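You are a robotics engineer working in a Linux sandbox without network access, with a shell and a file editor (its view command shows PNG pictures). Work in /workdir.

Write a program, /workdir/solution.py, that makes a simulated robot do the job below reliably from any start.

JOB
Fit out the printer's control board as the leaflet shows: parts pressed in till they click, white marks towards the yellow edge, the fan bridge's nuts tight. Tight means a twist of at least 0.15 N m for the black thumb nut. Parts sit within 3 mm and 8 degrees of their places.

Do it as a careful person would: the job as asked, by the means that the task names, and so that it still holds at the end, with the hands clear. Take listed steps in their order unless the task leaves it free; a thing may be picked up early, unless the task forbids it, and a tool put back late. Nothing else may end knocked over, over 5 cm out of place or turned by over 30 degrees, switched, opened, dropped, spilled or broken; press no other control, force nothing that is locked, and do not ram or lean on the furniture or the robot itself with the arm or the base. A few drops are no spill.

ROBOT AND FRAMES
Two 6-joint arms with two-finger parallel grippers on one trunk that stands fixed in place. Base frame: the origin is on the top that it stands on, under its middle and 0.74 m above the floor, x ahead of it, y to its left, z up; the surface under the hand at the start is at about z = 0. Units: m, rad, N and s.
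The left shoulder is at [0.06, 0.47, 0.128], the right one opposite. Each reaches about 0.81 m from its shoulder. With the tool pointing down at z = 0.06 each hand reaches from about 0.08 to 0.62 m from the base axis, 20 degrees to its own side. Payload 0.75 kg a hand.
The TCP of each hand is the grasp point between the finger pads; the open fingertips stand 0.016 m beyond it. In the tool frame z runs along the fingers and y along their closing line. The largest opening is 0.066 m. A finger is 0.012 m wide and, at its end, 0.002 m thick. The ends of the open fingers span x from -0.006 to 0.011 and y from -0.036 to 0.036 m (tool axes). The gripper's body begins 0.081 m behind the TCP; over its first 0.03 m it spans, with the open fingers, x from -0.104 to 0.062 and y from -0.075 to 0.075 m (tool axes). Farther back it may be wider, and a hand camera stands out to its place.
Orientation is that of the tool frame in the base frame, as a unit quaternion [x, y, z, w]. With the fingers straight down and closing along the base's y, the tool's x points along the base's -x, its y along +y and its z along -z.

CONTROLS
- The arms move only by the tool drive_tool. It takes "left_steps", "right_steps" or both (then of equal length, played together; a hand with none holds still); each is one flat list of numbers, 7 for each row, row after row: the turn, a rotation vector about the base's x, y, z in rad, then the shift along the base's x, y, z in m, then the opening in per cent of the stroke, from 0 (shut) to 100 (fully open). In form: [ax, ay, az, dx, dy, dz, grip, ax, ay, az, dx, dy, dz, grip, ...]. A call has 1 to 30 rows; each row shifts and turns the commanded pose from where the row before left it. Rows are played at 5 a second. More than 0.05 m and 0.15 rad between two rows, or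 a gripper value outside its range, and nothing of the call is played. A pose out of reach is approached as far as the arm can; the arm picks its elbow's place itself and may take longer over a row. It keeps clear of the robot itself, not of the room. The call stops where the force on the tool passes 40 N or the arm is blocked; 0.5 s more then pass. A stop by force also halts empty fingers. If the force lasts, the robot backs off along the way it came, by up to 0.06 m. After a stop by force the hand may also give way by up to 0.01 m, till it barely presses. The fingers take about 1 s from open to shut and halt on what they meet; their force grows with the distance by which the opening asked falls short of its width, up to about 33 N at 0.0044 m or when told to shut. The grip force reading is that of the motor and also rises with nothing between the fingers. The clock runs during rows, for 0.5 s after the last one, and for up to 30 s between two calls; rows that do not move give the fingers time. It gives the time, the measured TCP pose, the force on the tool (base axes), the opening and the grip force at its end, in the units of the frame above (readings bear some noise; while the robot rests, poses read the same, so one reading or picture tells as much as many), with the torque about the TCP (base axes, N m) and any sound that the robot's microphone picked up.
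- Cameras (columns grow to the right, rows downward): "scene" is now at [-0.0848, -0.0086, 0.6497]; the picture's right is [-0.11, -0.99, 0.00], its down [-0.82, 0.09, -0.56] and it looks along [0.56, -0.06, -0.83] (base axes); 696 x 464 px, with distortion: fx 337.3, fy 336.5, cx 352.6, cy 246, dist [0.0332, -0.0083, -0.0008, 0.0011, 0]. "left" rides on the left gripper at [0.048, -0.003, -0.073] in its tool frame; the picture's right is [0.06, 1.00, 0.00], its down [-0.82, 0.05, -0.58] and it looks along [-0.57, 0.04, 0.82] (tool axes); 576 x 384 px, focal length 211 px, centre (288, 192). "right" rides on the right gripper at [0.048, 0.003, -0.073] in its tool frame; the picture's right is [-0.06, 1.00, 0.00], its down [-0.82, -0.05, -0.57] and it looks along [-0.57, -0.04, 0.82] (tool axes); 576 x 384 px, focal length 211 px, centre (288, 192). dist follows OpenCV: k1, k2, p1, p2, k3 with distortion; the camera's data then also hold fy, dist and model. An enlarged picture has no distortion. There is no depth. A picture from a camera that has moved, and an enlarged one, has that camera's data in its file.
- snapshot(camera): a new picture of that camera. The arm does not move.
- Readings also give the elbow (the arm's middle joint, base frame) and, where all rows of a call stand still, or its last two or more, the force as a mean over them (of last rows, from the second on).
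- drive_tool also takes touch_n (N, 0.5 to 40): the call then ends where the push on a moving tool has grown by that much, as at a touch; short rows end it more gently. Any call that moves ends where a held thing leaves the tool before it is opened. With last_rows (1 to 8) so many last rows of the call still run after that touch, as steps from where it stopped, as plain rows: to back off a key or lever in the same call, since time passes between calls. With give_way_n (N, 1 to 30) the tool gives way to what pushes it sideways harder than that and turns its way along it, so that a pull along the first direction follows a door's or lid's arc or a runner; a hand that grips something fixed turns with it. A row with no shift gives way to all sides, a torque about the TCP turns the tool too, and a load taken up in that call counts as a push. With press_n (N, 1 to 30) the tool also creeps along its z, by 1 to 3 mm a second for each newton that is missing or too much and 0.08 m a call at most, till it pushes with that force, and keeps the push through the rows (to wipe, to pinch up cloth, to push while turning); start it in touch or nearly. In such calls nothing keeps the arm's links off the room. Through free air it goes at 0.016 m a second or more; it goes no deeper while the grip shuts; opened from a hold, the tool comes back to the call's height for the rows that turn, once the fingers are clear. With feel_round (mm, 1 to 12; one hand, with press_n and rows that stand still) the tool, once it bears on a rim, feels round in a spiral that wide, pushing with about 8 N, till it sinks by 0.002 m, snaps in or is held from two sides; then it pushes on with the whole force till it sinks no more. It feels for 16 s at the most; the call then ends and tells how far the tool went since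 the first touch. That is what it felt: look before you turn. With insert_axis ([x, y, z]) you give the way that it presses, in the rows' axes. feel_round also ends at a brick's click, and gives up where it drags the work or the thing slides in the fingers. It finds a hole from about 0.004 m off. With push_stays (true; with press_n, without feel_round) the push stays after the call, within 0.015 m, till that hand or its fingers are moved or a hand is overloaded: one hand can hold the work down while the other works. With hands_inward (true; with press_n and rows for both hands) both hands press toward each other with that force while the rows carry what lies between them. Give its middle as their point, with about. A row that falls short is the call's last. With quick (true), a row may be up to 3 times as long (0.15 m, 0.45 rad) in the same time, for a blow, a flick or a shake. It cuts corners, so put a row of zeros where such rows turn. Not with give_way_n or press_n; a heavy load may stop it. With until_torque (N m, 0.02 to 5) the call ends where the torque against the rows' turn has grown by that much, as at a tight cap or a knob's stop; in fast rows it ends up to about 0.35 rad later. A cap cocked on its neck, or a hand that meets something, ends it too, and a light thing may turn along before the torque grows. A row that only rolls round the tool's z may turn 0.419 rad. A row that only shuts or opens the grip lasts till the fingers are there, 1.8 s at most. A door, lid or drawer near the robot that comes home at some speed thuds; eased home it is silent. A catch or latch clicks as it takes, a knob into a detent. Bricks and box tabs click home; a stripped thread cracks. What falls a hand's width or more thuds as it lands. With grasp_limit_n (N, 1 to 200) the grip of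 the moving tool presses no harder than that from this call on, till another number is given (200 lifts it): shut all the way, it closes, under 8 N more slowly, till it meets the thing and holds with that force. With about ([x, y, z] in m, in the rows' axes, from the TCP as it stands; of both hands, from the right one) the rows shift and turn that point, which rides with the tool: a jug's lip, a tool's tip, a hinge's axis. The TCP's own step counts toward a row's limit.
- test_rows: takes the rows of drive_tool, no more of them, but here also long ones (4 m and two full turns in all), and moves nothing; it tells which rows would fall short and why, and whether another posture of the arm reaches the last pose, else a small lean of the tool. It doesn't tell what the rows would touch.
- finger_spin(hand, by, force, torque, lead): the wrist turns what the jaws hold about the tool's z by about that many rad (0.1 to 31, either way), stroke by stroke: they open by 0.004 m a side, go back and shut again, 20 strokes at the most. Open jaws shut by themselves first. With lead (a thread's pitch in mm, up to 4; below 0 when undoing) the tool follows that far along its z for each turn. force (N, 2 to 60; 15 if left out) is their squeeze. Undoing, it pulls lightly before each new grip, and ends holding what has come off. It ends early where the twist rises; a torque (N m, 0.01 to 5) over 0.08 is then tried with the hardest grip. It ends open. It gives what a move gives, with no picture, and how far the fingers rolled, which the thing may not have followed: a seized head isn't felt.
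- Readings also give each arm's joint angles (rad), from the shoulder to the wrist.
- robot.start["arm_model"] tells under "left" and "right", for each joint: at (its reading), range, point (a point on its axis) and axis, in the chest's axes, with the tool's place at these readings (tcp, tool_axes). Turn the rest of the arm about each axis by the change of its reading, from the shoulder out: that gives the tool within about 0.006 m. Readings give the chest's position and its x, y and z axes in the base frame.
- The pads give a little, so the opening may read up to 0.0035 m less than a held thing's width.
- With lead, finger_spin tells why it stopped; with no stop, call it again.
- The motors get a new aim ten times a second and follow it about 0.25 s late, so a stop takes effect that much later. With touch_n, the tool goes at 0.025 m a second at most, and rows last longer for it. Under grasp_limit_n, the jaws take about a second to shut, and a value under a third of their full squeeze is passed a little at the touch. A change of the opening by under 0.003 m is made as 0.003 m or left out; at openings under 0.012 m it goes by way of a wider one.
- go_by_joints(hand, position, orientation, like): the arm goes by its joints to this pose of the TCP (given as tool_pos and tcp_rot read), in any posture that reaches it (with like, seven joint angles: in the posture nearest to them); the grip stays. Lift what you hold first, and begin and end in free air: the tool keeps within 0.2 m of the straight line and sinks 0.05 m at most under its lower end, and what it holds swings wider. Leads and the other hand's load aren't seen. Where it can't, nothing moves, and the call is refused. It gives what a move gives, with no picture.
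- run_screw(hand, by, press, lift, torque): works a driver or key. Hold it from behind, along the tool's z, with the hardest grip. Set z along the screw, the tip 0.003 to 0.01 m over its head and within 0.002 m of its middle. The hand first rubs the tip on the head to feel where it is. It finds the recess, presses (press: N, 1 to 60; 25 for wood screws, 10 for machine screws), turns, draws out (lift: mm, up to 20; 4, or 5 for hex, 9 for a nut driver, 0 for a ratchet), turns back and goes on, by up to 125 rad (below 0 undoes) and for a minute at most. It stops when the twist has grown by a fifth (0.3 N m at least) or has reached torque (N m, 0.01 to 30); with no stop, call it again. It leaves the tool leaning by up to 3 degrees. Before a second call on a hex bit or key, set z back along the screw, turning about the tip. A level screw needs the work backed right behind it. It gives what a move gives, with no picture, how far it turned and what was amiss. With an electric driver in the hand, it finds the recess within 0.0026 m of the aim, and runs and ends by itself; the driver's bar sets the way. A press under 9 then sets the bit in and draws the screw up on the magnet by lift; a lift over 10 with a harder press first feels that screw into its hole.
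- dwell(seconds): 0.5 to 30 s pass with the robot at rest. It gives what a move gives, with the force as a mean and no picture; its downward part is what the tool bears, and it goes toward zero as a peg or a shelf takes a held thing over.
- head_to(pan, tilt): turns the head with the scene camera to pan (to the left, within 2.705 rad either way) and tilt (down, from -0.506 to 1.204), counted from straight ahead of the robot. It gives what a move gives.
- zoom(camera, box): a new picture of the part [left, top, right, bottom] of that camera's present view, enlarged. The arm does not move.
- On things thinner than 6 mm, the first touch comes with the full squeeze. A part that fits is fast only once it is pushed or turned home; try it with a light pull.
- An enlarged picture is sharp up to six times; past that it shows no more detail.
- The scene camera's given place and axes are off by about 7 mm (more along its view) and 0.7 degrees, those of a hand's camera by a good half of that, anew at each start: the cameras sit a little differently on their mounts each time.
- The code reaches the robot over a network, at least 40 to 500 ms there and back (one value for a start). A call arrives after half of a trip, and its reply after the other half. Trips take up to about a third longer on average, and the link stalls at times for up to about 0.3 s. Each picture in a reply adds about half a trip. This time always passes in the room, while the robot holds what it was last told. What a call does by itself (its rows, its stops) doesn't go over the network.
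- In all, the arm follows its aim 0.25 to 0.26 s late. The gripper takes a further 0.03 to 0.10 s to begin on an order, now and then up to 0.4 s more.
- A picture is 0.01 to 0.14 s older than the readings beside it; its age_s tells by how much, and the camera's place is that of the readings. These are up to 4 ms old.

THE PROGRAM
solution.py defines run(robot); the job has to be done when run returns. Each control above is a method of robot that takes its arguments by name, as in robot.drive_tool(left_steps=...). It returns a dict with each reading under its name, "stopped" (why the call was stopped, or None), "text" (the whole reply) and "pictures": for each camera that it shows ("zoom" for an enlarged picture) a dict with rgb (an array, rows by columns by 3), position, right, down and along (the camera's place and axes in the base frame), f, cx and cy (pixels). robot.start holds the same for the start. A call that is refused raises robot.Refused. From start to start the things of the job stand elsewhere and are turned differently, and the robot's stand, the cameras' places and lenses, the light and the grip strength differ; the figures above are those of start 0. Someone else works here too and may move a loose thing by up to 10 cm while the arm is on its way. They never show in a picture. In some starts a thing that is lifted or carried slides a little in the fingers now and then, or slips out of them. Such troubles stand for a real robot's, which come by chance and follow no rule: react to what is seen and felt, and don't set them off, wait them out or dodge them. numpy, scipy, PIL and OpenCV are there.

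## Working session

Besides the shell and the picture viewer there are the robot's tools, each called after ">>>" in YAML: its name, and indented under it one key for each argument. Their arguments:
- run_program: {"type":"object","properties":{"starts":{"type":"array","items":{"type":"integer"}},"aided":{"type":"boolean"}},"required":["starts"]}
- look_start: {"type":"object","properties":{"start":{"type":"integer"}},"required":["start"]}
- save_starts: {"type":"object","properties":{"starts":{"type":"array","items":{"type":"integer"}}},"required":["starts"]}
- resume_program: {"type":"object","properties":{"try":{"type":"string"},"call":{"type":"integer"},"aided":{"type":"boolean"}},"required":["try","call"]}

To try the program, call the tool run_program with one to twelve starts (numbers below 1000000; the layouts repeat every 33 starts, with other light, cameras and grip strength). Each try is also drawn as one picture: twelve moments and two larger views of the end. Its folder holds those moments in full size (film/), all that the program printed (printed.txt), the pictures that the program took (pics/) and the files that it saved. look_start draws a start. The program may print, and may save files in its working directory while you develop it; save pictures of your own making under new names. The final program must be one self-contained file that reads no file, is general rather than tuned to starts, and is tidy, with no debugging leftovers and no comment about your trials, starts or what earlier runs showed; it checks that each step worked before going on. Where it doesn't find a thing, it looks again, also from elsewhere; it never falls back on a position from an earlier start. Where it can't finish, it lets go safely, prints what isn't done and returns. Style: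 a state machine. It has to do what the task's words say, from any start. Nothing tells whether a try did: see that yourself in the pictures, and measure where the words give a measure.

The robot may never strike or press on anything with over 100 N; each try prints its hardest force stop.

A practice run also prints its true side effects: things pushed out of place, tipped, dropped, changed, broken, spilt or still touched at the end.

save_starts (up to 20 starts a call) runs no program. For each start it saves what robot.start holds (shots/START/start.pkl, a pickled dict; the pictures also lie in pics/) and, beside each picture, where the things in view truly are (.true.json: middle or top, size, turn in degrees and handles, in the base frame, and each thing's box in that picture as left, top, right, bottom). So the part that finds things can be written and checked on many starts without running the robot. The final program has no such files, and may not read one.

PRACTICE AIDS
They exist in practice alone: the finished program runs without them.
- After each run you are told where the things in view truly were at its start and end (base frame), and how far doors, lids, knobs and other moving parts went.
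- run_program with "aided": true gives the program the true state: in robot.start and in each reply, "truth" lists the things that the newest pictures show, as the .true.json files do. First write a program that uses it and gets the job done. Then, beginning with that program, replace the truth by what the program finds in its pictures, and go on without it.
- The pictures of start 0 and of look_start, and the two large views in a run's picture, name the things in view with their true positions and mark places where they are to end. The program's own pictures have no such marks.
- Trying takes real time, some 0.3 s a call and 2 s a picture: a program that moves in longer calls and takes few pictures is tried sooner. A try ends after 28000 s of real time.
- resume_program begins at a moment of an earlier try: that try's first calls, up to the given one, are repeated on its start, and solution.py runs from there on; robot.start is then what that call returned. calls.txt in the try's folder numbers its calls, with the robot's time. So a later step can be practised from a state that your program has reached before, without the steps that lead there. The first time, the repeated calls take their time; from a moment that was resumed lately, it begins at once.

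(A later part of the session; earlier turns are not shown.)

View /workdir/v/a.png

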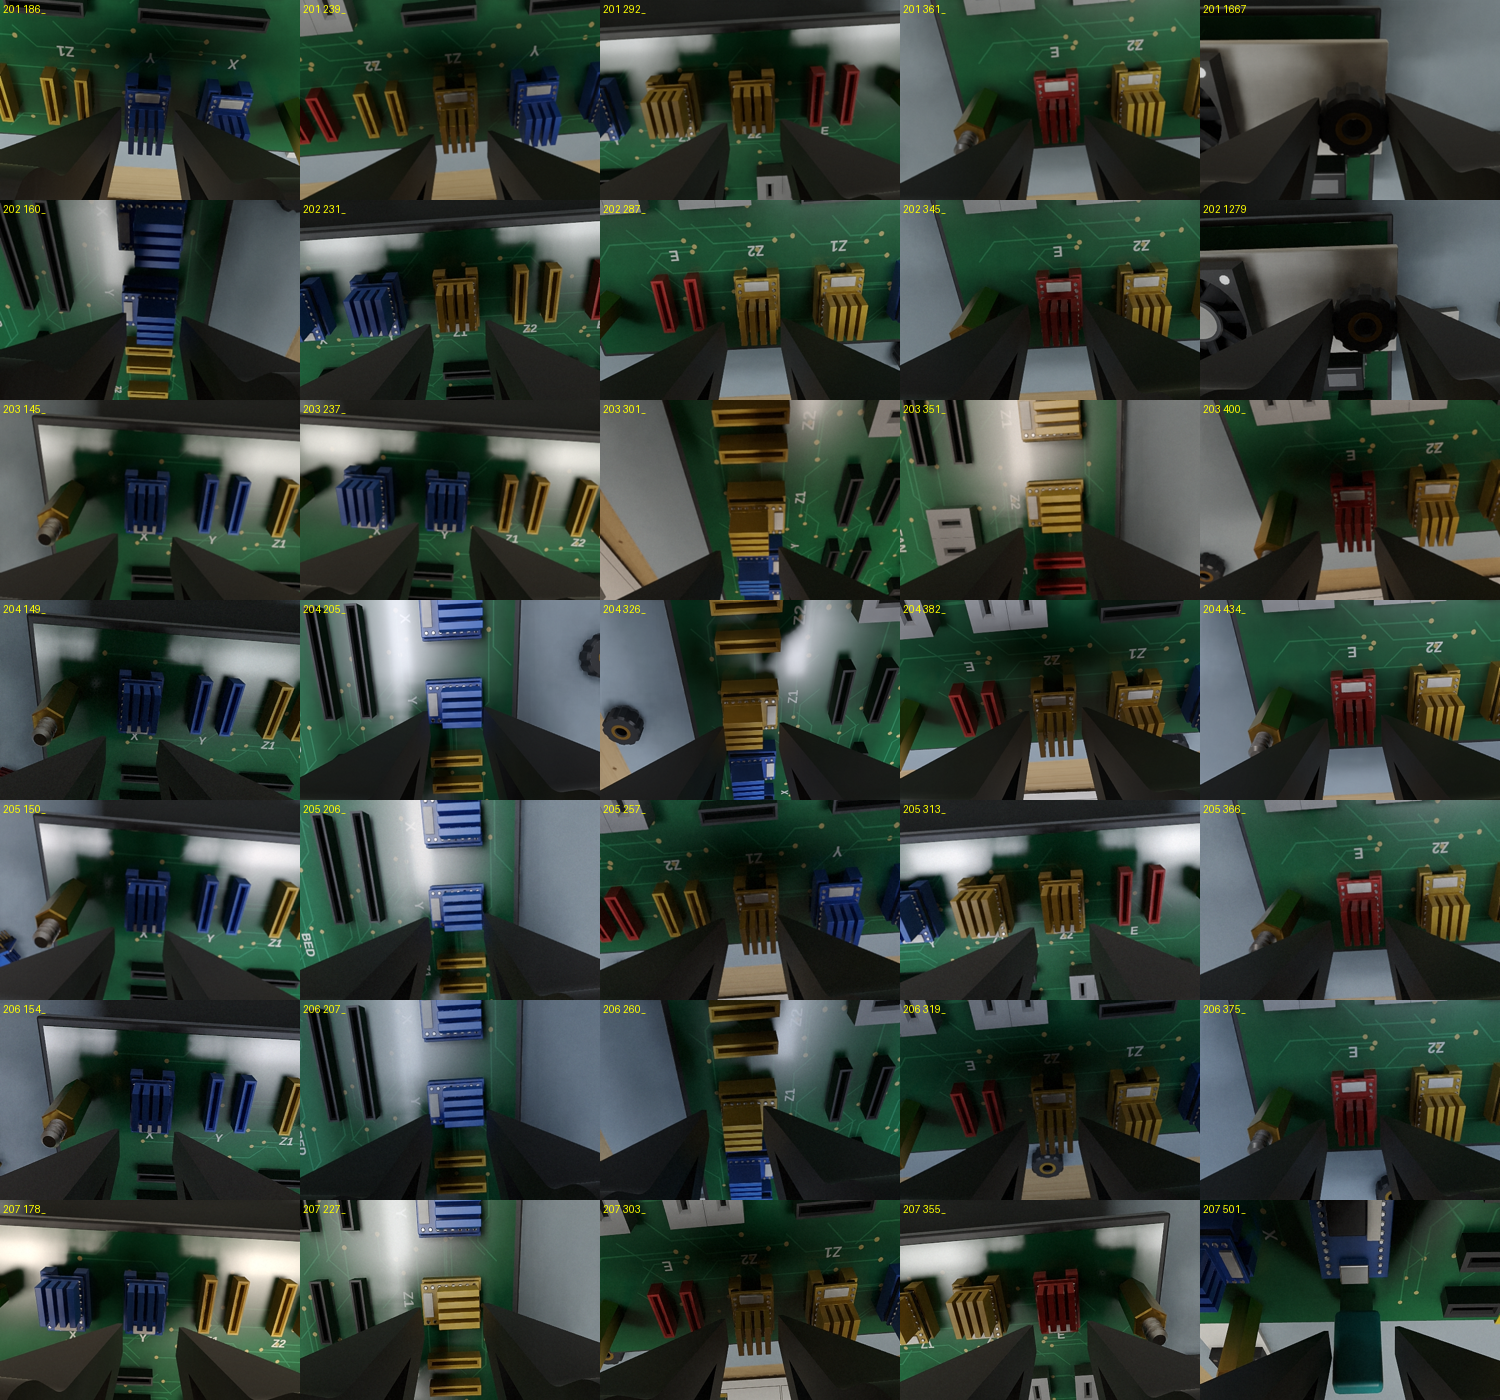

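>>> run_program:
  starts: [208,209,210,211,212,213,214,215]

```text
start 208: the program ran to its end; ended at 2663 s after 1785 calls; force stops 0; side effects: none; picture: runs/047_start208/film.png
truly, at the start (base frame, m): fan bridge middle [0.435, 0.045, 0.016], turned -90.0 degrees; blue driver module middle [0.383, 0.14, 0.016], turned 62.0 degrees; blue driver module middle [0.296, -0.022, 0.016], turned -145.0 degrees; gold driver module middle [0.38, 0.039, 0.016], turned 157.0 degrees; gold driver module middle [0.483, 0.096, 0.016], turned -128.0 degrees; red driver module middle [0.306, 0.157, 0.016], turned -140.0 degrees; processor module middle [0.3, 0.105, 0.015], turned -90.0 degrees; wireless module middle [0.352, -0.019, 0.015], turned 159.0 degrees; plug-in relay middle [0.174, 0.209, 0.008], turned -23.0 degrees; plug-in relay middle [0.208, -0.005, 0.016], turned -63.0 degrees; red fuse middle [0.199, -0.35, 0.011], turned -161.0 degrees; blue fuse middle [0.258, -0.553, 0.011], turned -142.0 degrees; yellow fuse middle [0.37, -0.623, 0.003], turned -84.0 degrees; green terminal block middle [0.229, -0.465, 0.015], turned -62.0 degrees; green terminal block middle [0.356, -0.543, 0.015], turned 6.0 degrees; orange terminal block middle [0.335, -0.504, 0.015], turned -112.0 degrees
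truly, at the end (base frame, m): fan bridge middle [0.373, -0.198, 0.103], turned 94.0 degrees; blue driver module middle [0.369, -0.134, 0.076], turned -86.0 degrees; blue driver module middle [0.371, -0.166, 0.076], turned -86.0 degrees; gold driver module middle [0.375, -0.23, 0.076], turned -86.0 degrees; processor module middle [0.327, -0.153, 0.071], turned -86.0 degrees; wireless module middle [0.33, -0.204, 0.072], turned -86.0 degrees; plug-in relay middle [0.332, -0.245, 0.08], turned 94.0 degrees; plug-in relay middle [0.335, -0.282, 0.08], turned 93.0 degrees; red fuse middle [0.28, -0.114, 0.074], turned 93.0 degrees; blue fuse middle [0.282, -0.136, 0.074], turned 93.0 degrees; yellow fuse middle [0.283, -0.158, 0.074], turned 92.0 degrees; green terminal block middle [0.285, -0.188, 0.075], turned -85.0 degrees; green terminal block middle [0.287, -0.217, 0.075], turned -87.0 degrees; orange terminal block middle [0.291, -0.288, 0.075], turned -86.0 degrees; orange terminal block middle [0.289, -0.251, 0.075], turned -86.0 degrees; firmware dongle middle [0.323, -0.109, 0.084], turned 94.0 degrees
hand_over: the other hand missed the blue fuse
check: the yellow fuse does not sit home
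insert: the yellow fuse does not go in
check: the yellow fuse does not sit home
hand_over: stopped in row 19 (right hand): the held thing left the tool; the commanded pose is now the measured one
inspect: the orange terminal block has slipped out
insert: stopped in row 17 (right hand): the held thing left the tool; the commanded pose is now the measured one
inspect: the orange terminal block has slipped out
pick: the orange terminal block is not as it was
pick: the orange terminal block is not as it was

start 209: the program ran to its end; ended at 2695 s after 1331 calls; force stops 2, the hardest at 41 N; side effects: cb fuse2 on the floor; picture: runs/047_start209/film.png
truly, at the start (base frame, m): fan bridge middle [0.385, 0.245, 0.016], turned -90.0 degrees; blue driver module middle [0.369, 0.378, 0.012], turned 90.0 degrees; blue driver module middle [0.317, 0.276, 0.016], turned 134.0 degrees; gold driver module middle [0.31, 0.24, 0.02], turned -90.0 degrees; gold driver module middle [0.248, 0.221, 0.016], turned -86.0 degrees; red driver module middle [0.284, 0.161, 0.016], turned 160.0 degrees; processor module middle [0.307, 0.344, 0.015], turned -149.0 degrees; wireless module middle [0.445, 0.226, 0.007], turned 92.0 degrees; plug-in relay middle [0.058, 0.313, 0.008], turned 121.0 degrees; plug-in relay middle [0.236, 0.266, 0.016], turned -72.0 degrees; red fuse middle [0.162, -0.27, 0.011], turned -170.0 degrees; blue fuse middle [0.112, -0.317, 0.003], turned 158.0 degrees; yellow fuse middle [0.09, -0.146, 0.003], turned 133.0 degrees; green terminal block middle [0.242, -0.189, 0.015], turned -87.0 degrees; green terminal block middle [0.225, -0.443, 0.007], turned -71.0 degrees; orange terminal block middle [0.273, -0.233, 0.015],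 turned 8.0 degrees
truly, at the end (base frame, m): fan bridge middle [0.385, 0.245, 0.016], turned -90.0 degrees; blue driver module middle [0.328, 0.067, 0.076], turned -88.0 degrees; blue driver module middle [0.329, 0.035, 0.076], turned -89.0 degrees; gold driver module middle [0.33, -0.029, 0.076], turned -89.0 degrees; gold driver module middle [0.329, 0.003, 0.076], turned -89.0 degrees; red driver module middle [0.331, -0.061, 0.076], turned -89.0 degrees; processor module middle [0.285, 0.05, 0.072], turned -89.0 degrees; wireless module middle [0.286, -0.001, 0.071], turned -88.0 degrees; plug-in relay middle [0.287, -0.079, 0.08], turned -89.0 degrees; plug-in relay middle [0.286, -0.042, 0.08], turned -89.0 degrees; red fuse middle [0.24, 0.091, 0.074], turned -89.0 degrees; blue fuse middle [0.239, 0.069, 0.074], turned 92.0 degrees; green terminal block middle [0.242, -0.189, 0.015], turned -87.0 degrees; green terminal block middle [0.225, -0.443, 0.007], turned -71.0 degrees; orange terminal block middle [0.272, -0.233, 0.015], turned 8.0 degrees; orange terminal block middle [0.016, -0.248, 0.007], turned -111.0 degrees
insert: a pose is out of reach
hand_over: the stick is not as it was
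pick: the relay is not where it was
pick: a fingertip meets something on its way to the blue fuse
pick: a fingertip meets something on its way to the blue fuse
pick: the blue fuse was missed
pick: a fingertip meets something on its way to the blue fuse
hand_over: stopped in row 30 (right hand): the held thing left the tool; the commanded pose is now the measured one
inspect: the yellow fuse has slipped out
find: no yellow fuse is to be found
find: no yellow fuse is to be found
find: no yellow fuse is to be found
Not done: yellow fuse, green terminal block, green terminal block, orange terminal block, orange terminal block, fan bridge, thumb nut, thumb nut

start 210: the program ran to its end; ended at 2496 s after 1545 calls; force stops 0; side effects: none; picture: runs/047_start210/film.png
truly, at the start (base frame, m): fan bridge middle [0.435, 0.145, 0.016], turned -90.0 degrees; blue driver module middle [0.372, 0.151, 0.016], turned 148.0 degrees; blue driver module middle [0.451, 0.282, 0.011], turned 101.0 degrees; gold driver module middle [0.339, 0.086, 0.016], turned 73.0 degrees; gold driver module middle [0.5, 0.162, 0.008], turned -61.0 degrees; red driver module middle [0.393, 0.283, 0.01], turned 76.0 degrees; processor module middle [0.301, 0.239, 0.015], turned 0.0 degrees; wireless module middle [0.297, 0.155, 0.015], turned 66.0 degrees; plug-in relay middle [0.124, 0.283, 0.008], turned 25.0 degrees; plug-in relay middle [0.202, 0.028, 0.016], turned 42.0 degrees; red fuse middle [0.329, -0.422, 0.011], turned 160.0 degrees; blue fuse middle [0.243, -0.458, 0.011], turned 152.0 degrees; yellow fuse middle [0.323, -0.283, 0.011], turned 111.0 degrees; green terminal block middle [0.15, -0.342, 0.007], turned 69.0 degrees; green terminal block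 middle [0.335, -0.369, 0.015], turned 104.0 degrees; orange terminal block middle [0.352, -0.478, 0.012], turned -14.0 degrees
truly, at the end (base frame, m): fan bridge middle [0.369, -0.094, 0.103], turned -85.0 degrees; blue driver module middle [0.363, -0.031, 0.076], turned -85.0 degrees; blue driver module middle [0.366, -0.062, 0.076], turned -85.0 degrees; gold driver module middle [0.369, -0.094, 0.076], turned -85.0 degrees; gold driver module middle [0.372, -0.126, 0.076], turned -85.0 degrees; red driver module middle [0.375, -0.158, 0.076], turned -85.0 degrees; processor module middle [0.321, -0.05, 0.071], turned -85.0 degrees; wireless module middle [0.326, -0.102, 0.071], turned -85.0 degrees; plug-in relay middle [0.329, -0.142, 0.08], turned 95.0 degrees; plug-in relay middle [0.332, -0.179, 0.08], turned -85.0 degrees; red fuse middle [0.273, -0.013, 0.074], turned 95.0 degrees; blue fuse middle [0.275, -0.035, 0.074], turned 95.0 degrees; yellow fuse middle [0.277, -0.056, 0.074], turned -85.0 degrees; green terminal block middle [0.28, -0.086, 0.075], turned -84.0 degrees; green terminal block middle [0.283, -0.115, 0.075], turned -85.0 degrees; orange terminal block middle [0.286, -0.149, 0.075], turned -85.0 degrees
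screw: the nut is off its stud

start 211: the program ran to its end; ended at 2062 s after 1361 calls; force stops 0; side effects: none; picture: runs/047_start211/film.png
truly, at the start (base frame, m): fan bridge middle [0.435, 0.245, 0.016], turned -90.0 degrees; blue driver module middle [0.342, 0.356, 0.016], turned 39.0 degrees; blue driver module middle [0.384, 0.381, 0.008], turned -170.0 degrees; gold driver module middle [0.432, 0.379, 0.011], turned 90.0 degrees; gold driver module middle [0.519, 0.287, 0.011], turned 58.0 degrees; red driver module middle [0.349, 0.187, 0.016], turned -163.0 degrees; processor module middle [0.372, 0.263, 0.015], turned -155.0 degrees; wireless module middle [0.3, 0.225, 0.015], turned -90.0 degrees; plug-in relay middle [0.345, 0.475, 0.008], turned -88.0 degrees; plug-in relay middle [0.223, 0.173, 0.016], turned -173.0 degrees; red fuse middle [0.28, -0.282, 0.011], turned 109.0 degrees; blue fuse middle [0.282, -0.441, 0.003], turned 99.0 degrees; yellow fuse middle [0.35, -0.348, 0.011], turned -114.0 degrees; green terminal block middle [0.328, -0.154, 0.015], turned -3.0 degrees; green terminal block middle [0.362, -0.396, 0.007], turned 0.0 degrees; orange terminal block middle [0.177, -0.258, 0.012], turned -100.0 degrees
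truly, at the end (base frame, m): fan bridge middle [0.38, 0.005, 0.103], turned 92.0 degrees; processor module middle [0.335, 0.052, 0.071], turned -88.0 degrees; wireless module middle [0.337, 0.001, 0.071], turned -88.0 degrees; plug-in relay middle [0.339, -0.077, 0.08], turned 92.0 degrees; plug-in relay middle [0.339, -0.04, 0.08], turned -88.0 degrees; red fuse middle [0.29, 0.092, 0.074], turned 91.0 degrees; blue fuse middle [0.291, 0.07, 0.074], turned -88.0 degrees; yellow fuse middle [0.291, 0.048, 0.074], turned -88.0 degrees; green terminal block middle [0.292, 0.018, 0.075], turned -88.0 degrees; green terminal block middle [0.293, -0.011, 0.075], turned -88.0 degrees; orange terminal block middle [0.296, -0.082, 0.075], turned -88.0 degrees; orange terminal block middle [0.295, -0.045, 0.075], turned -88.0 degrees; firmware dongle middle [0.334, 0.095, 0.084], turned -88.0 degrees; black thumb nut middle [0.378, 0.1, 0.108], turned -94.0 degrees; black thumb nut middle [0.384, -0.09, 0.108], turned 13.0 degrees; yellow cloth middle [0.31, -0.631, 0.021], its own corners [[0.252, -0.695, 0.001], [0.227, -0.628, 0.001], [0.382, -0.64, 0.001], [0.358, -0.745, 0.002]], 24% lying open
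insert: a pose is out of reach
put_down: the thumb nut had to be set down

start 212: the program ran to its end; ended at 3167 s after 1635 calls; force stops 0; side effects: none; picture: runs/047_start212/film.png
truly, at the start (base frame, m): fan bridge middle [0.435, 0.445, 0.016], turned -90.0 degrees; blue driver module middle [0.496, 0.475, 0.011], turned 0.0 degrees; blue driver module middle [0.297, 0.566, 0.016], turned -52.0 degrees; gold driver module middle [0.358, 0.413, 0.016], turned 158.0 degrees; gold driver module middle [0.392, 0.441, 0.016], turned 2.0 degrees; red driver module middle [0.319, 0.359, 0.016], turned -123.0 degrees; processor module middle [0.524, 0.521, 0.007], turned 87.0 degrees; wireless module middle [0.364, 0.483, 0.015], turned -63.0 degrees; plug-in relay middle [0.141, 0.594, 0.008], turned -20.0 degrees; plug-in relay middle [0.231, 0.415, 0.016], turned -102.0 degrees; red fuse middle [0.325, 0.055, 0.011], turned -78.0 degrees; blue fuse middle [0.235, -0.228, 0.003], turned 40.0 degrees; yellow fuse middle [0.186, -0.176, 0.003], turned -126.0 degrees; green terminal block middle [0.057, -0.106, 0.007], turned 90.0 degrees; green terminal block middle [0.274, -0.063, 0.015], turned -87.0 degrees; orange terminal block middle [0.223, 0.028, 0.015], turned -80.0 degrees
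truly, at the end (base frame, m): fan bridge middle [0.375, 0.205, 0.103], turned -88.0 degrees; blue driver module middle [0.374, 0.237, 0.076], turned -89.0 degrees; blue driver module middle [0.373, 0.269, 0.076], turned -88.0 degrees; gold driver module middle [0.375, 0.205, 0.076], turned -88.0 degrees; gold driver module middle [0.376, 0.173, 0.076], turned -88.0 degrees; red driver module middle [0.377, 0.141, 0.076], turned -88.0 degrees; processor module middle [0.33, 0.252, 0.071], turned -88.0 degrees; wireless module middle [0.331, 0.201, 0.071], turned -88.0 degrees; plug-in relay middle [0.334, 0.123, 0.08], turned 92.0 degrees; plug-in relay middle [0.332, 0.159, 0.08], turned 92.0 degrees; red fuse middle [0.284, 0.292, 0.074], turned -88.0 degrees; blue fuse middle [0.285, 0.27, 0.074], turned 92.0 degrees; yellow fuse middle [0.286, 0.248, 0.074], turned 92.0 degrees; green terminal block middle [0.288, 0.189, 0.075], turned -88.0 degrees; green terminal block middle [0.287, 0.218, 0.075], turned -88.0 degrees; orange terminal block middle [0.29, 0.118, 0.075], turned -88.0 degrees
hand_over: stopped in row 1 (left hand): the held thing left the tool; the commanded pose is now the measured one
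inspect: the gold driver has slipped out
pick: the processor is not as it was
pick: the red fuse was missed
hand_over: the thumb nut is not as it was
hand_over: the thumb nut is not as it was

start 213: the program ran to its end; ended at 4542 s after 2629 calls; force stops 0; side effects: none; picture: runs/047_start213/film.png
truly, at the start (base frame, m): fan bridge middle [0.458, 0.308, 0.016], turned -95.0 degrees; blue driver module middle [0.391, 0.369, 0.016], turned 18.0 degrees; blue driver module middle [0.362, 0.306, 0.016], turned 162.0 degrees; gold driver module middle [0.298, 0.254, 0.016], turned -79.0 degrees; gold driver module middle [0.371, 0.226, 0.016], turned -15.0 degrees; red driver module middle [0.312, 0.179, 0.016], turned 13.0 degrees; processor module middle [0.3, 0.305, 0.015], turned -90.0 degrees; wireless module middle [0.318, 0.367, 0.015], turned 61.0 degrees; plug-in relay middle [0.223, 0.352, 0.016], turned -67.0 degrees; plug-in relay middle [0.144, 0.157, 0.008], turned 138.0 degrees; red fuse middle [0.342, -0.327, 0.011], turned -117.0 degrees; blue fuse middle [0.054, -0.135, 0.003], turned 24.0 degrees; yellow fuse middle [0.334, -0.382, 0.003], turned -5.0 degrees; green terminal block middle [0.107, -0.167, 0.007], turned 47.0 degrees; green terminal block middle [0.161, -0.234, 0.007], turned -168.0 degrees; orange terminal block middle [0.315, -0.233, 0.015], turned 110.0 degrees
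truly, at the end (base frame, m): fan bridge middle [0.379, -0.003, 0.104], turned 88.0 degrees; processor module middle [0.337, 0.047, 0.071], turned -92.0 degrees; wireless module middle [0.335, -0.004, 0.071], turned -92.0 degrees; plug-in relay middle [0.333, -0.046, 0.08], turned -92.0 degrees; plug-in relay middle [0.332, -0.083, 0.08], turned 88.0 degrees; red fuse middle [0.294, 0.09, 0.074], turned 88.0 degrees; blue fuse middle [0.294, 0.068, 0.074], turned 88.0 degrees; yellow fuse middle [0.293, 0.046, 0.074], turned -92.0 degrees; green terminal block middle [0.291, -0.013, 0.075], turned -92.0 degrees; green terminal block middle [0.292, 0.016, 0.075], turned -92.0 degrees; orange terminal block middle [0.29, -0.047, 0.075], turned -92.0 degrees; orange terminal block middle [0.288, -0.084, 0.075], turned -91.0 degrees; firmware dongle middle [0.339, 0.09, 0.084], turned -93.0 degrees; black thumb nut middle [0.258, -0.073, 0.02], turned 107.0 degrees; black thumb nut middle [0.376, -0.098, 0.108], turned -62.0 degrees; yellow cloth middle [0.31, -0.631, 0.021], its own corners [[0.252, -0.695, 0.001], [0.227, -0.628, 0.001], [0.382, -0.64, 0.001], [0.358, -0.745, 0.002]], 24% lying open
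insert: stopped in row 4 (left hand): the held thing left the tool; the commanded pose is now the measured one
inspect: the processor has slipped out
insert: the green terminal block does not go in
pick: the orange terminal block is not where it was
hand_over: stopped in row 30 (left hand): the held thing left the tool; the commanded pose is now the measured one
inspect: the thumb nut has slipped out
find: no thumb nut is to be found
find: no thumb nut is to be found
find: no thumb nut is to be found
Not done: thumb nut

start 214: the program ran to its end; ended at 1652 s after 1232 calls; force stops 2, the hardest at 42 N; side effects: none; picture: runs/047_start214/film.png
truly, at the start (base frame, m): fan bridge middle [0.435, 0.295, 0.016], turned -90.0 degrees; blue driver module middle [0.366, 0.241, 0.016], turned 170.0 degrees; blue driver module middle [0.324, 0.29, 0.016], turned 18.0 degrees; gold driver module middle [0.308, 0.417, 0.016], turned -4.0 degrees; gold driver module middle [0.326, 0.252, 0.016], turned 158.0 degrees; red driver module middle [0.353, 0.347, 0.016], turned -86.0 degrees; processor module middle [0.522, 0.375, 0.007], turned -80.0 degrees; wireless module middle [0.385, 0.416, 0.015], turned -69.0 degrees; plug-in relay middle [0.084, 0.337, 0.008], turned -109.0 degrees; plug-in relay middle [0.21, 0.308, 0.016], turned -43.0 degrees; red fuse middle [0.317, -0.077, 0.011], turned 172.0 degrees; blue fuse middle [0.342, -0.371, 0.003], turned 16.0 degrees; yellow fuse middle [0.147, -0.125, 0.003], turned -163.0 degrees; green terminal block middle [0.139, -0.191, 0.007], turned -147.0 degrees; green terminal block middle [0.37, -0.231, 0.015], turned -59.0 degrees; orange terminal block middle [0.284, -0.178, 0.015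], turned 29.0 degrees
truly, at the end (base frame, m): fan bridge middle [0.435, 0.295, 0.016], turned -90.0 degrees; blue driver module middle [0.341, 0.208, 0.076], turned -82.0 degrees; blue driver module middle [0.337, 0.24, 0.076], turned -82.0 degrees; gold driver module middle [0.35, 0.145, 0.076], turned -82.0 degrees; gold driver module middle [0.346, 0.177, 0.076], turned -82.0 degrees; red driver module middle [0.355, 0.113, 0.076], turned -82.0 degrees; processor module middle [0.296, 0.217, 0.074], turned 99.0 degrees; wireless module middle [0.385, 0.416, 0.015], turned -69.0 degrees; plug-in relay middle [0.084, 0.337, 0.008], turned -109.0 degrees; plug-in relay middle [0.209, 0.308, 0.016], turned -43.0 degrees; red fuse middle [0.316, -0.076, 0.011], turned 170.0 degrees; blue fuse middle [0.342, -0.371, 0.003], turned 16.0 degrees; yellow fuse middle [0.147, -0.125, 0.003], turned -163.0 degrees; green terminal block middle [0.139, -0.191, 0.007], turned -147.0 degrees; green terminal block middle [0.369, -0.231, 0.015], turned -59.0 degrees; orange terminal block middle [0.284, -0.178, 0.015], turned 29.0 degrees
hand_over: the other hand missed the blue driver
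pick: the processor is not as it was
pick: the processor is not as it was
pick: the processor is not as it was
pick: the processor is not as it was
pick: the processor is not as it was
check: the processor does not sit home
check: the processor does not sit home
check: the processor does not sit home
check: the processor does not sit home
check: the processor does not sit home
check: the processor does not sit home
check: the processor does not sit home
check: the processor does not sit home
check: the processor does not sit home
check: the processor does not sit home
check: the processor does not sit home
check: the processor does not sit home
check: the processor does not sit home
check: the processor does not sit home
check: the processor does not sit home
Not done: processor, wireless module, stick, relay, relay, red fuse, blue fuse, yellow fuse, green terminal block, green terminal block, orange terminal block, orange terminal block, fan bridge, thumb nut, thumb nut

start 215: the program ran to its end; ended at 2625 s after 1324 calls; force stops 1, the hardest at 40 N; side effects: none; picture: runs/047_start215/film.png
truly, at the start (base frame, m): fan bridge middle [0.435, 0.345, 0.016], turned -90.0 degrees; blue driver module middle [0.341, 0.491, 0.009], turned 83.0 degrees; blue driver module middle [0.506, 0.369, 0.012], turned 2.0 degrees; gold driver module middle [0.354, 0.293, 0.016], turned 31.0 degrees; gold driver module middle [0.335, 0.384, 0.016], turned 178.0 degrees; red driver module middle [0.334, 0.24, 0.016], turned 111.0 degrees; processor module middle [0.3, 0.405, 0.015], turned -90.0 degrees; wireless module middle [0.313, 0.318, 0.015], turned -70.0 degrees; plug-in relay middle [0.226, 0.503, 0.008], turned 120.0 degrees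; plug-in relay middle [0.226, 0.263, 0.016], turned 172.0 degrees; red fuse middle [0.314, -0.026, 0.011], turned 63.0 degrees; blue fuse middle [0.154, -0.071, 0.003], turned -147.0 degrees; yellow fuse middle [0.116, -0.256, 0.003], turned -127.0 degrees; green terminal block middle [0.063, -0.154, 0.007], turned 1.0 degrees; green terminal block middle [0.215, -0.239, 0.015], turned 13.0 degrees; orange terminal block middle [0.309, -0.345, 0.007], turned 33.0 degrees
truly, at the end (base frame, m): fan bridge middle [0.376, 0.098, 0.103], turned -92.0 degrees; blue driver module middle [0.378, 0.162, 0.076], turned -92.0 degrees; red driver module middle [0.373, 0.034, 0.076], turned -91.0 degrees; processor module middle [0.333, 0.147, 0.071], turned -92.0 degrees; wireless module middle [0.332, 0.096, 0.071], turned -92.0 degrees; plug-in relay middle [0.33, 0.055, 0.08], turned -92.0 degrees; plug-in relay middle [0.329, 0.018, 0.08], turned -91.0 degrees; red fuse middle [0.291, 0.19, 0.074], turned 89.0 degrees; blue fuse middle [0.289, 0.168, 0.074], turned -92.0 degrees; yellow fuse middle [0.289, 0.146, 0.074], turned 88.0 degrees; green terminal block middle [0.288, 0.116, 0.075], turned -92.0 degrees; green terminal block middle [0.287, 0.087, 0.075], turned -92.0 degrees; orange terminal block middle [0.285, 0.016, 0.075], turned -92.0 degrees; orange terminal block middle [0.286, 0.053, 0.075], turned -92.0 degrees; firmware dongle middle [0.334, 0.191, 0.084], turned -92.0 degrees; black thumb nut middle [0.379, 0.192, 0.108], turned -73.0 degrees
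put_down: the blue driver had to be set down
hand_over: stopped in row 8 (right hand): the force on the tool passed its limit at 40 N (the readings are from after the stop) (hand on the other arm); the commanded pose is now the measured one
hand_over: the relay is not as it was
hand_over: the relay is not as it was
put_down: the thumb nut had to be set down
put_down: the thumb nut had to be set down
```

View /workdir/runs/047_start214/film.png

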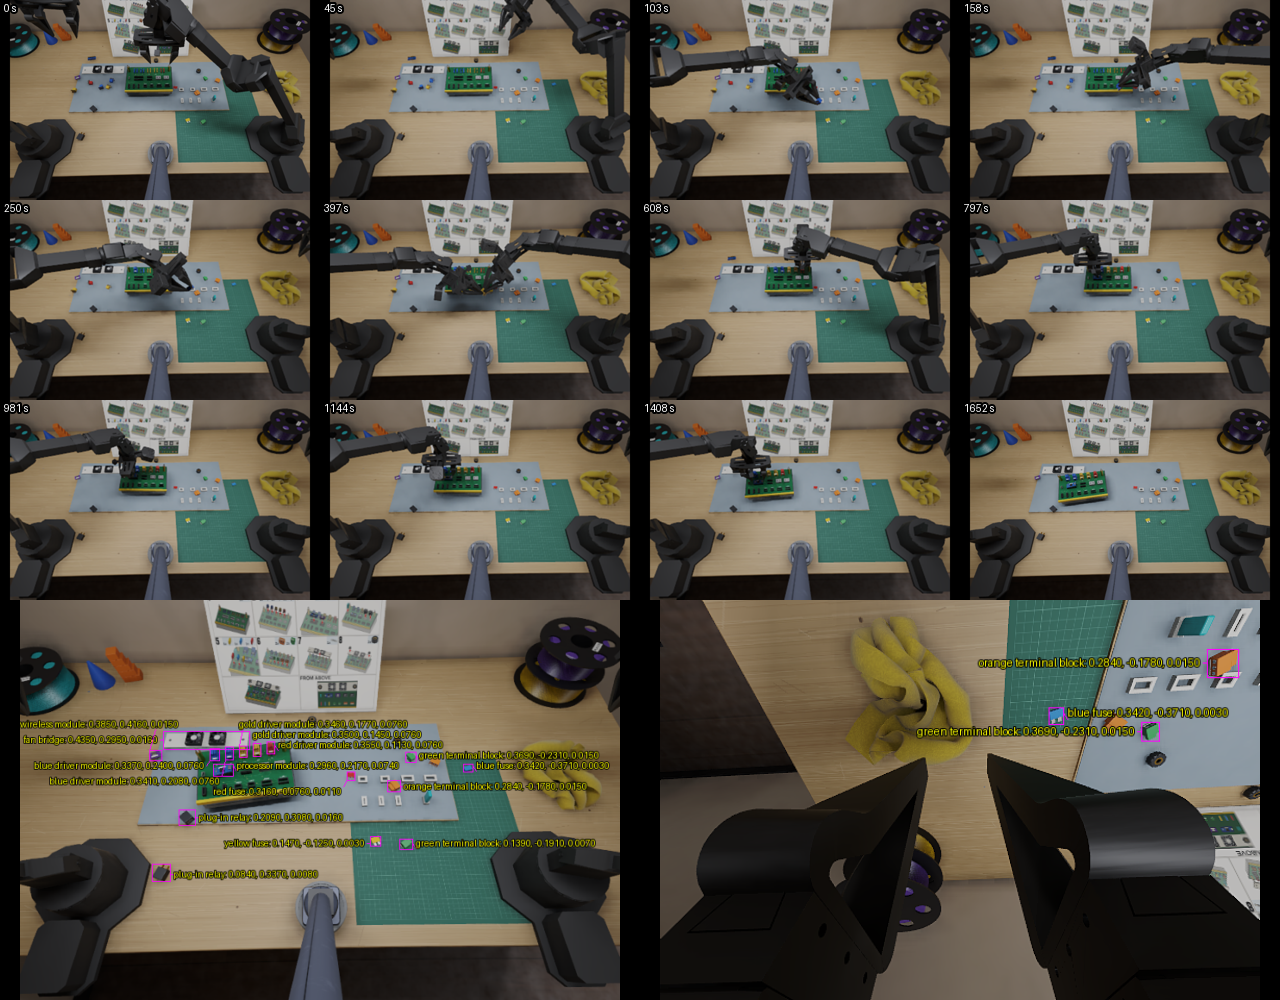

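```bash
cd /workdir && cp solution.py bak/solution_046.py && cat src/75_finder.py src/65_spots.py
```

```text
# ---------------------------------------------------------------------------------------------
# Finding parts
# ---------------------------------------------------------------------------------------------

KINDS = list(dict.fromkeys(kind for kind, _ in PLAN))


def usual_area(kind):
    """About how much of its own colour a part shows."""
    if kind is BRIDGE:
        return 1500.0
    size = kind.body.solids[0][0].max(0) - kind.body.solids[0][0].min(0)
    return max(250.0, 0.6 * float(size @ np.roll(size, 1)))


def sighted(kind, camera, fit):
    """A part that is known from this one fit."""
    seen, covariance, _ = fit.weighed(fit.pose, doubt(0.1, 5) ** 2, kind.shape.middle)
    return Part(kind, camera.pose @ seen, covariance + doubt(0.7 * DEG, 1.3) ** 2)


def agree(a, b):
    """Whether two sightings are of one part, lying the same way."""
    turns = [S @ F for S in a.kind.symmetry for F in (np.eye(4), a.kind.flip) if F is not None]
    return a.kind is b.kind and norm(a.middle - b.middle) < 5 and min(angle_between(a.pose @ T, b.pose) for T in turns) < 10 * DEG


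class Finder:
    """Seeks patches of colour with all cameras, and recognises them from close by."""

    def __init__(self, bench):
        self.bench, self.rig, self.room = bench, bench.rig, bench.room
        self.dismissed = []  # patches that were examined in vain, each with whether it was for the bridge

    def scan(self, camera, picture):
        """Brings the patches up to date from a picture."""
        bench = self.bench
        known = [(MAST, np.eye(4)), (BASES, np.eye(4)), (LEAFLET, bench.leaflet), (FITTINGS, bench.board)] + bench.mounted()
        known += [(part.kind.body, part.pose) for part in bench.parts if part.holder is not None]
        known += [thing for arm in self.rig.arms for thing in arm.fingers() + [(PALM, arm.tool)] * (arm is not camera)]
        for spot in find_spots(picture, known, bench.board, bench.mat):
            same = [old for old in bench.spots if old.colour == spot.colour and norm(old.at - spot.at) < 22]
            explained = any(part.kind.body.distance(carry(inverse(part.pose), spot.at)) < 12 for part in bench.parts)
            if not explained and all(old.area < 1.5 * spot.area for old in same):
                bench.spots = [old for old in bench.spots if old not in same] + [spot]

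    def survey(self):
        """Looks over the whole bench with the scene camera."""
        for arm in self.rig.arms:
            self.bench.park(arm)
        self.bench.spots = []
        for x, y in itertools.product((170, 450), (-460, -155, 155, 460)):
            self.scan(self.rig.scene, self.rig.scene.close_up(around((x, y, 10), (165, 175, 30))))

    def look_at(self, target, distances, slope=57 * DEG, earlier=()):
        """Brings a hand's camera to look at a point, from another side than earlier cameras. Returns that arm, or None."""
        for arm in sorted(self.rig.arms, key=lambda arm: norm(SHOULDERS[arm.name] - target)):
            if arm.load is not None:
                continue
            self.bench.make_way(arm)
            postures = self.bench.viewpoints(arm, target, distances, 2500)
            if len(postures):
                eyes = (forward(arm.name, postures) @ arm.mount)[:, :3, 3] - target
                cost = 0.5 * np.abs(postures - arm.joints).max(1) + ((np.arcsin(unit(eyes)[:, 2]) - slope) / (12 * DEG)) ** 2
                cost += (np.linalg.norm(eyes, axis=1) - distances[0]) / 60
                for camera in earlier:
                    cost += 12 * np.maximum(0, unit(eyes) @ unit(camera[:3, 3] - target) - 0.7)
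                arm.grip = FULL_OPENING
                self.room.travel(arm, postures[cost.argmin()])
                return arm
        return None

    def look_around(self, target):
        arm = self.look_at(target, (230, 300), 65 * DEG)
        if arm is not None:
            self.scan(arm, arm.snapshot())

    def examine(self, spot):
        """Looks closely at a patch, from several sides. Returns the part that it is, if any."""
        bench = self.bench
        bench.spots.remove(spot)
        wanted = [kind for kind in KINDS if kind.colour == spot.colour and kind is not BRIDGE
                  and sum(kind is k for k, _ in PLAN) > sum(kind is k for k, _ in bench.fitted)]
        at, cameras, guesses = spot.at, [], []
        for attempt in range(5):
            arm = self.look_at(at, (125, 220), earlier=cameras)
            if arm is None:
                break
            cameras.append(arm.pose)
            part, fit = self.identify(arm, wanted, at, guesses[-2:])
            if part is not None:
                if any(agree(part, guess) for guess in guesses) or fit.edges > 0.7 and fit.colour > 0.6:
                    return part
                guesses, at = guesses + [part], np.r_[part.middle[:2], at[2]]
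            elif attempt >= 2 * len(guesses) + (spot.area > 100 or spot.colour not in PATCH_SIZES):
                break
        return None

    def identify(self, arm, kinds, at, guesses):
        """The part of one of these kinds that the hand's camera shows near a point, if any, and its fit."""
        bench, size = self.bench, max(kind.shape.radius for kind in kinds)
        picture = arm.close_up(around(at, size + 18))
        near, area = patch_near(picture, kinds[0].colour, carry(inverse(arm.pose), at), size + 18)
        if area < 10:
            return None, None
        near = self.on_bench(picture, near, at[2])
        picture = arm.close_up(around(carry(arm.pose, near), size + 2))
        hidden = bench.covers(arm, kinds)
        fits = [(kind, locate(picture, kind, near, hidden)) for kind in kinds]
        fits += [(guess.kind, Matcher(picture, guess.kind.shape, near, hidden).track(inverse(arm.pose) @ guess.pose, doubt(0.08, 3)))
                 for guess in guesses]
        for kind, fit in sorted(fits, key=lambda pair: -pair[1].score):
            middle = carry(arm.pose @ fit.pose, kind.shape.middle)
            if (fit.good and fit.score > 60 and fit.seen > 2.5 * kind.shape.radius and -12 < bench.afloat(kind, arm.pose @ fit.pose) < 8
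                    and all(shape.distance(carry(inverse(place), middle)) > 1 for shape, place in bench.mounted())):
                return sighted(kind, arm, fit), fit
        return None, None

    def on_bench(self, picture, near, height):
        """Moves a point along its line of sight to the height at which a part's middle would be there."""
        at = on_plane(picture, picture.project(near), height)
        if height < 30:
            at = on_plane(picture, picture.project(near), 18 if self.bench.on_mat(at) else 10)
        return carry(inverse(picture.camera), at)

    def note(self, part):
        bench, to_part = self.bench, inverse(part.pose)
        bench.parts = [old for old in bench.parts if norm(old.middle - part.middle) > 15] + [part]
        bench.spots = [spot for spot in bench.spots if part.kind.body.distance(carry(to_part, spot.at)) > 10]

    def examine_bridge(self, spot):
        """Fits the bridge, in any direction, to a patch that may be one of its fans or both."""
        bench = self.bench
        arm = self.look_at(spot.at, (220, 280), 68 * DEG)
        if arm is None:
            return None
        picture = arm.close_up(around(spot.at, (150, 150, 20)))
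        matcher, fits = Matcher(picture, BRIDGE.shape, None, bench.covers(arm, spot)), []
        heights = [spot.at[2]] + [BOARD_HEIGHT + 30, BOARD_HEIGHT + 48] * over_board(bench.board, spot.at)
        for height, angle, fan in itertools.product(heights, np.arange(0, np.pi, 12 * DEG), (-30, 0, 30)):
            middle = self.on_bench(picture, carry(inverse(arm.pose), spot.at), height)
            T = pose(arm.pose[:3, :3].T @ spin(2, angle), middle) @ shift((0, fan, -10))
            fits.append((matcher.cues.scorer(T, matcher.sight(T, 150, 200))(np.zeros((1, 6)), middle, 2.0)[0], T))
        fits = [matcher.track(T, doubt(0.07, 5)) for _, T in sorted(fits, key=lambda pair: -pair[0])[:4]]
        fit = max(fits, key=lambda fit: fit.score)
        return sighted(BRIDGE, arm, fit) if fit.good and fit.seen > 300 else None

    def looks(self, kind, near):
        """Ever wider searches for patches. The place where a part was last seen counts as one."""
        if near is not None:
            yield self.look_around(near)
            self.bench.spots.append(Spot(kind.colour, near, usual_area(kind)))
        yield None
        for _ in range(2):
            yield self.survey()
            board = self.bench.board
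            places = [carry(board, (x, y, 10 - BOARD_HEIGHT)) for x, y in ((125, 90), (125, -90), (0, 170), (0, -170))]
            places += [carry(board, 10 * Z)] + [np.array([x, side * y, 10.0]) for side in (-1, 1)
                                                for x, y in ((130, 120), (170, 330), (400, 330), (560, 330), (400, 570), (170, 620))]
            for place in places if near is None else sorted(places, key=lambda place: norm(place - near)):
                yield self.look_around(place)
            self.dismissed = []

    def find(self, kind, near=None):
        """A loose part of this kind, or None; `near` is where one was last seen."""
        bench = self.bench

        def known():
            return [part for part in bench.parts if part.kind is kind]

        def odds(spot):
            away = norm(spot.at - (bench.board[:3, 3] if near is None else near))
            clutter = over_board(bench.board, spot.at) and (near is None or kind.colour in ("green", "black"))
            clutter |= out_of_bounds(bench.mat, spot.at)
            return abs(np.log(spot.area / usual_area(kind))) + max(0.0, away - 450 * (near is None)) / 200 + 1.5 * clutter

        def is_dismissed(spot):
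            return any(bridge == (kind is BRIDGE) and old.colour == spot.colour and norm(old.at - spot.at) < 15 for old, bridge in self.dismissed)

        if known():
            return known()[0]
        for count, _ in enumerate(self.looks(kind, near)):
            for _ in range(4):
                spots = [spot for spot in bench.spots if spot.colour == kind.colour and odds(spot) < 1.5 + 0.5 * count and not is_dismissed(spot)]
                if not spots:
                    break
                spot = min(spots, key=odds)
                self.dismissed.append((spot, kind is BRIDGE))
                part = self.examine_bridge(spot) if kind is BRIDGE else self.examine(spot)
                if part is not None:
                    self.dismissed.pop()
                    self.note(part)
                if known():
                    return known()[0]
        return None
# ---------------------------------------------------------------------------------------------
# Patches of colour
# ---------------------------------------------------------------------------------------------

PART_COLOURS = sorted({kind.colour for kind, _ in PLAN})
# Least width, least area and greatest length of a patch, for the colours that the bench itself has.
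PATCH_SIZES = {"black": (6, 90, 130), "gold": (3, 25, 65), "orange": (3, 25, 65), "green": (3, 25, 65)}
BENCH_LOW, BENCH_HIGH = np.array([-60.0, -760.0]), np.array([700.0, 760.0])  # where parts are sought


@dataclass(eq=False)
class Spot:
    """A patch of colour that may be a part."""
    colour: str
    at: np.ndarray
    area: float


def over_board(board, point):
    return bool((np.abs(carry(inverse(board), point)[:2]) < (70, 109)).all())


def out_of_bounds(mat, point, margin=0.0):
    """Whether a point lies where other things are kept, by more than a margin."""
    point = carry(inverse(mat), point)
    return bool(SURROUNDINGS.distance(point - margin * unit(point * (1, 1, 0))) <= 0)


def on_plane(picture, pixel, height):
    """The point at this height that a pixel shows."""
    ray, eye = picture.ray(pixel) @ picture.camera[:3, :3].T, picture.camera[:3, 3]
    return eye + ray * ((height - eye[2]) / np.minimum(ray[..., 2:], -0.05))


def outlines(picture, things):
    """Mask of the pixels that these things, with their poses in the base frame, cover."""
    mask = np.zeros(picture.size[::-1], "u1")
    for shape, place in things:
        for corners, _, _ in shape.solids:
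            seen = carry(inverse(picture.camera) @ place, corners)
            ahead, behind = seen[seen[:, 2] > 5], seen[seen[:, 2] <= 5]
            if len(ahead):
                cuts = [a + (b - a) * (a[2] - 5) / (a[2] - b[2]) for a in ahead for b in behind]
                pixels = np.clip(picture.project(np.vstack([ahead] + cuts)), -30000, 30000)
                cv2.fillConvexPoly(mask, cv2.convexHull(np.round(pixels).astype(np.int32)), 1)
    return mask


def find_spots(picture, known, board, mat):
    """The patches of the parts' colours in a picture, but for the things known to be there."""
    rim = np.array([(u, v) for u in np.linspace(0, 1, 5) for v in np.linspace(0, 1, 5)]) * picture.size
    footprint, eye = on_plane(picture, rim, 10)[:, :2], picture.camera[:3, 3]
    low, high = np.maximum(footprint.min(0), BENCH_LOW), np.minimum(footprint.max(0), BENCH_HIGH)
    if (high - low).min() < 30:
        return []
    grid = np.stack(np.meshgrid(np.arange(low[0], high[0]), np.arange(low[1], high[1]), [10.0]), -1)[:, :, 0]
    seen = carry(inverse(picture.camera), grid)
    pixels = picture.project(seen).astype("f")
    from_above = cv2.remap(cv2.blur(picture.rgb, (2, 2)), pixels, None, cv2.INTER_LINEAR, borderMode=cv2.BORDER_REPLICATE)
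    covered = cv2.remap(outlines(picture, known) | (picture.rgb.max(2) == 0), pixels, None, cv2.INTER_NEAREST)
    usable = picture.shows(seen) & (seen[..., 2] < 2.5 * picture.focal) & (cv2.dilate(covered, np.ones((5, 5))) == 0)
    tone = np.clip(np.sqrt(from_above) * 230, 0, 255).astype("u1")
    stands_out = usable & (cv2.absdiff(tone, cv2.medianBlur(tone, 71)).max(2) > 22)
    likeness, spots = colour_maps(from_above), []
    for colour in PART_COLOURS:
        mask = (stands_out & (likeness[COLOURS.index(colour)] > 0.5)).astype("u1")
        thinnest, smallest, longest = PATCH_SIZES.get(colour, (2, 15, 65))
        mask = cv2.morphologyEx(mask, cv2.MORPH_CLOSE, np.ones((3, 3)))
        mask = cv2.morphologyEx(mask, cv2.MORPH_OPEN, np.ones((thinnest, thinnest)))
        _, _, stats, middles = cv2.connectedComponentsWithStats(mask)
        share = cv2.blur(likeness[COLOURS.index(colour)] * usable, (61, 61))
        for (_, _, width, height, area), middle in zip(stats[1:], middles[1:]):
            sprawling = colour == "gold" and share[int(middle[1]), int(middle[0])] > 0.45
            if area > smallest and max(width, height) < longest and not sprawling:
                at = np.r_[low + middle, 10.0]
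                higher = eye + (at - eye) * (eye[2] - BOARD_HEIGHT - 8) / (eye[2] - 10)
                start, end = carry(inverse(board), [eye, at])
                if over_board(board, higher):
                    spots.append(Spot(colour, higher, float(area)))
                elif not out_of_bounds(mat, at, 40) and SUPPLY.cast(start, (end - start)[None])[0][0] > 1:
                    spots.append(Spot(colour, at, float(area)))
    return spots
```

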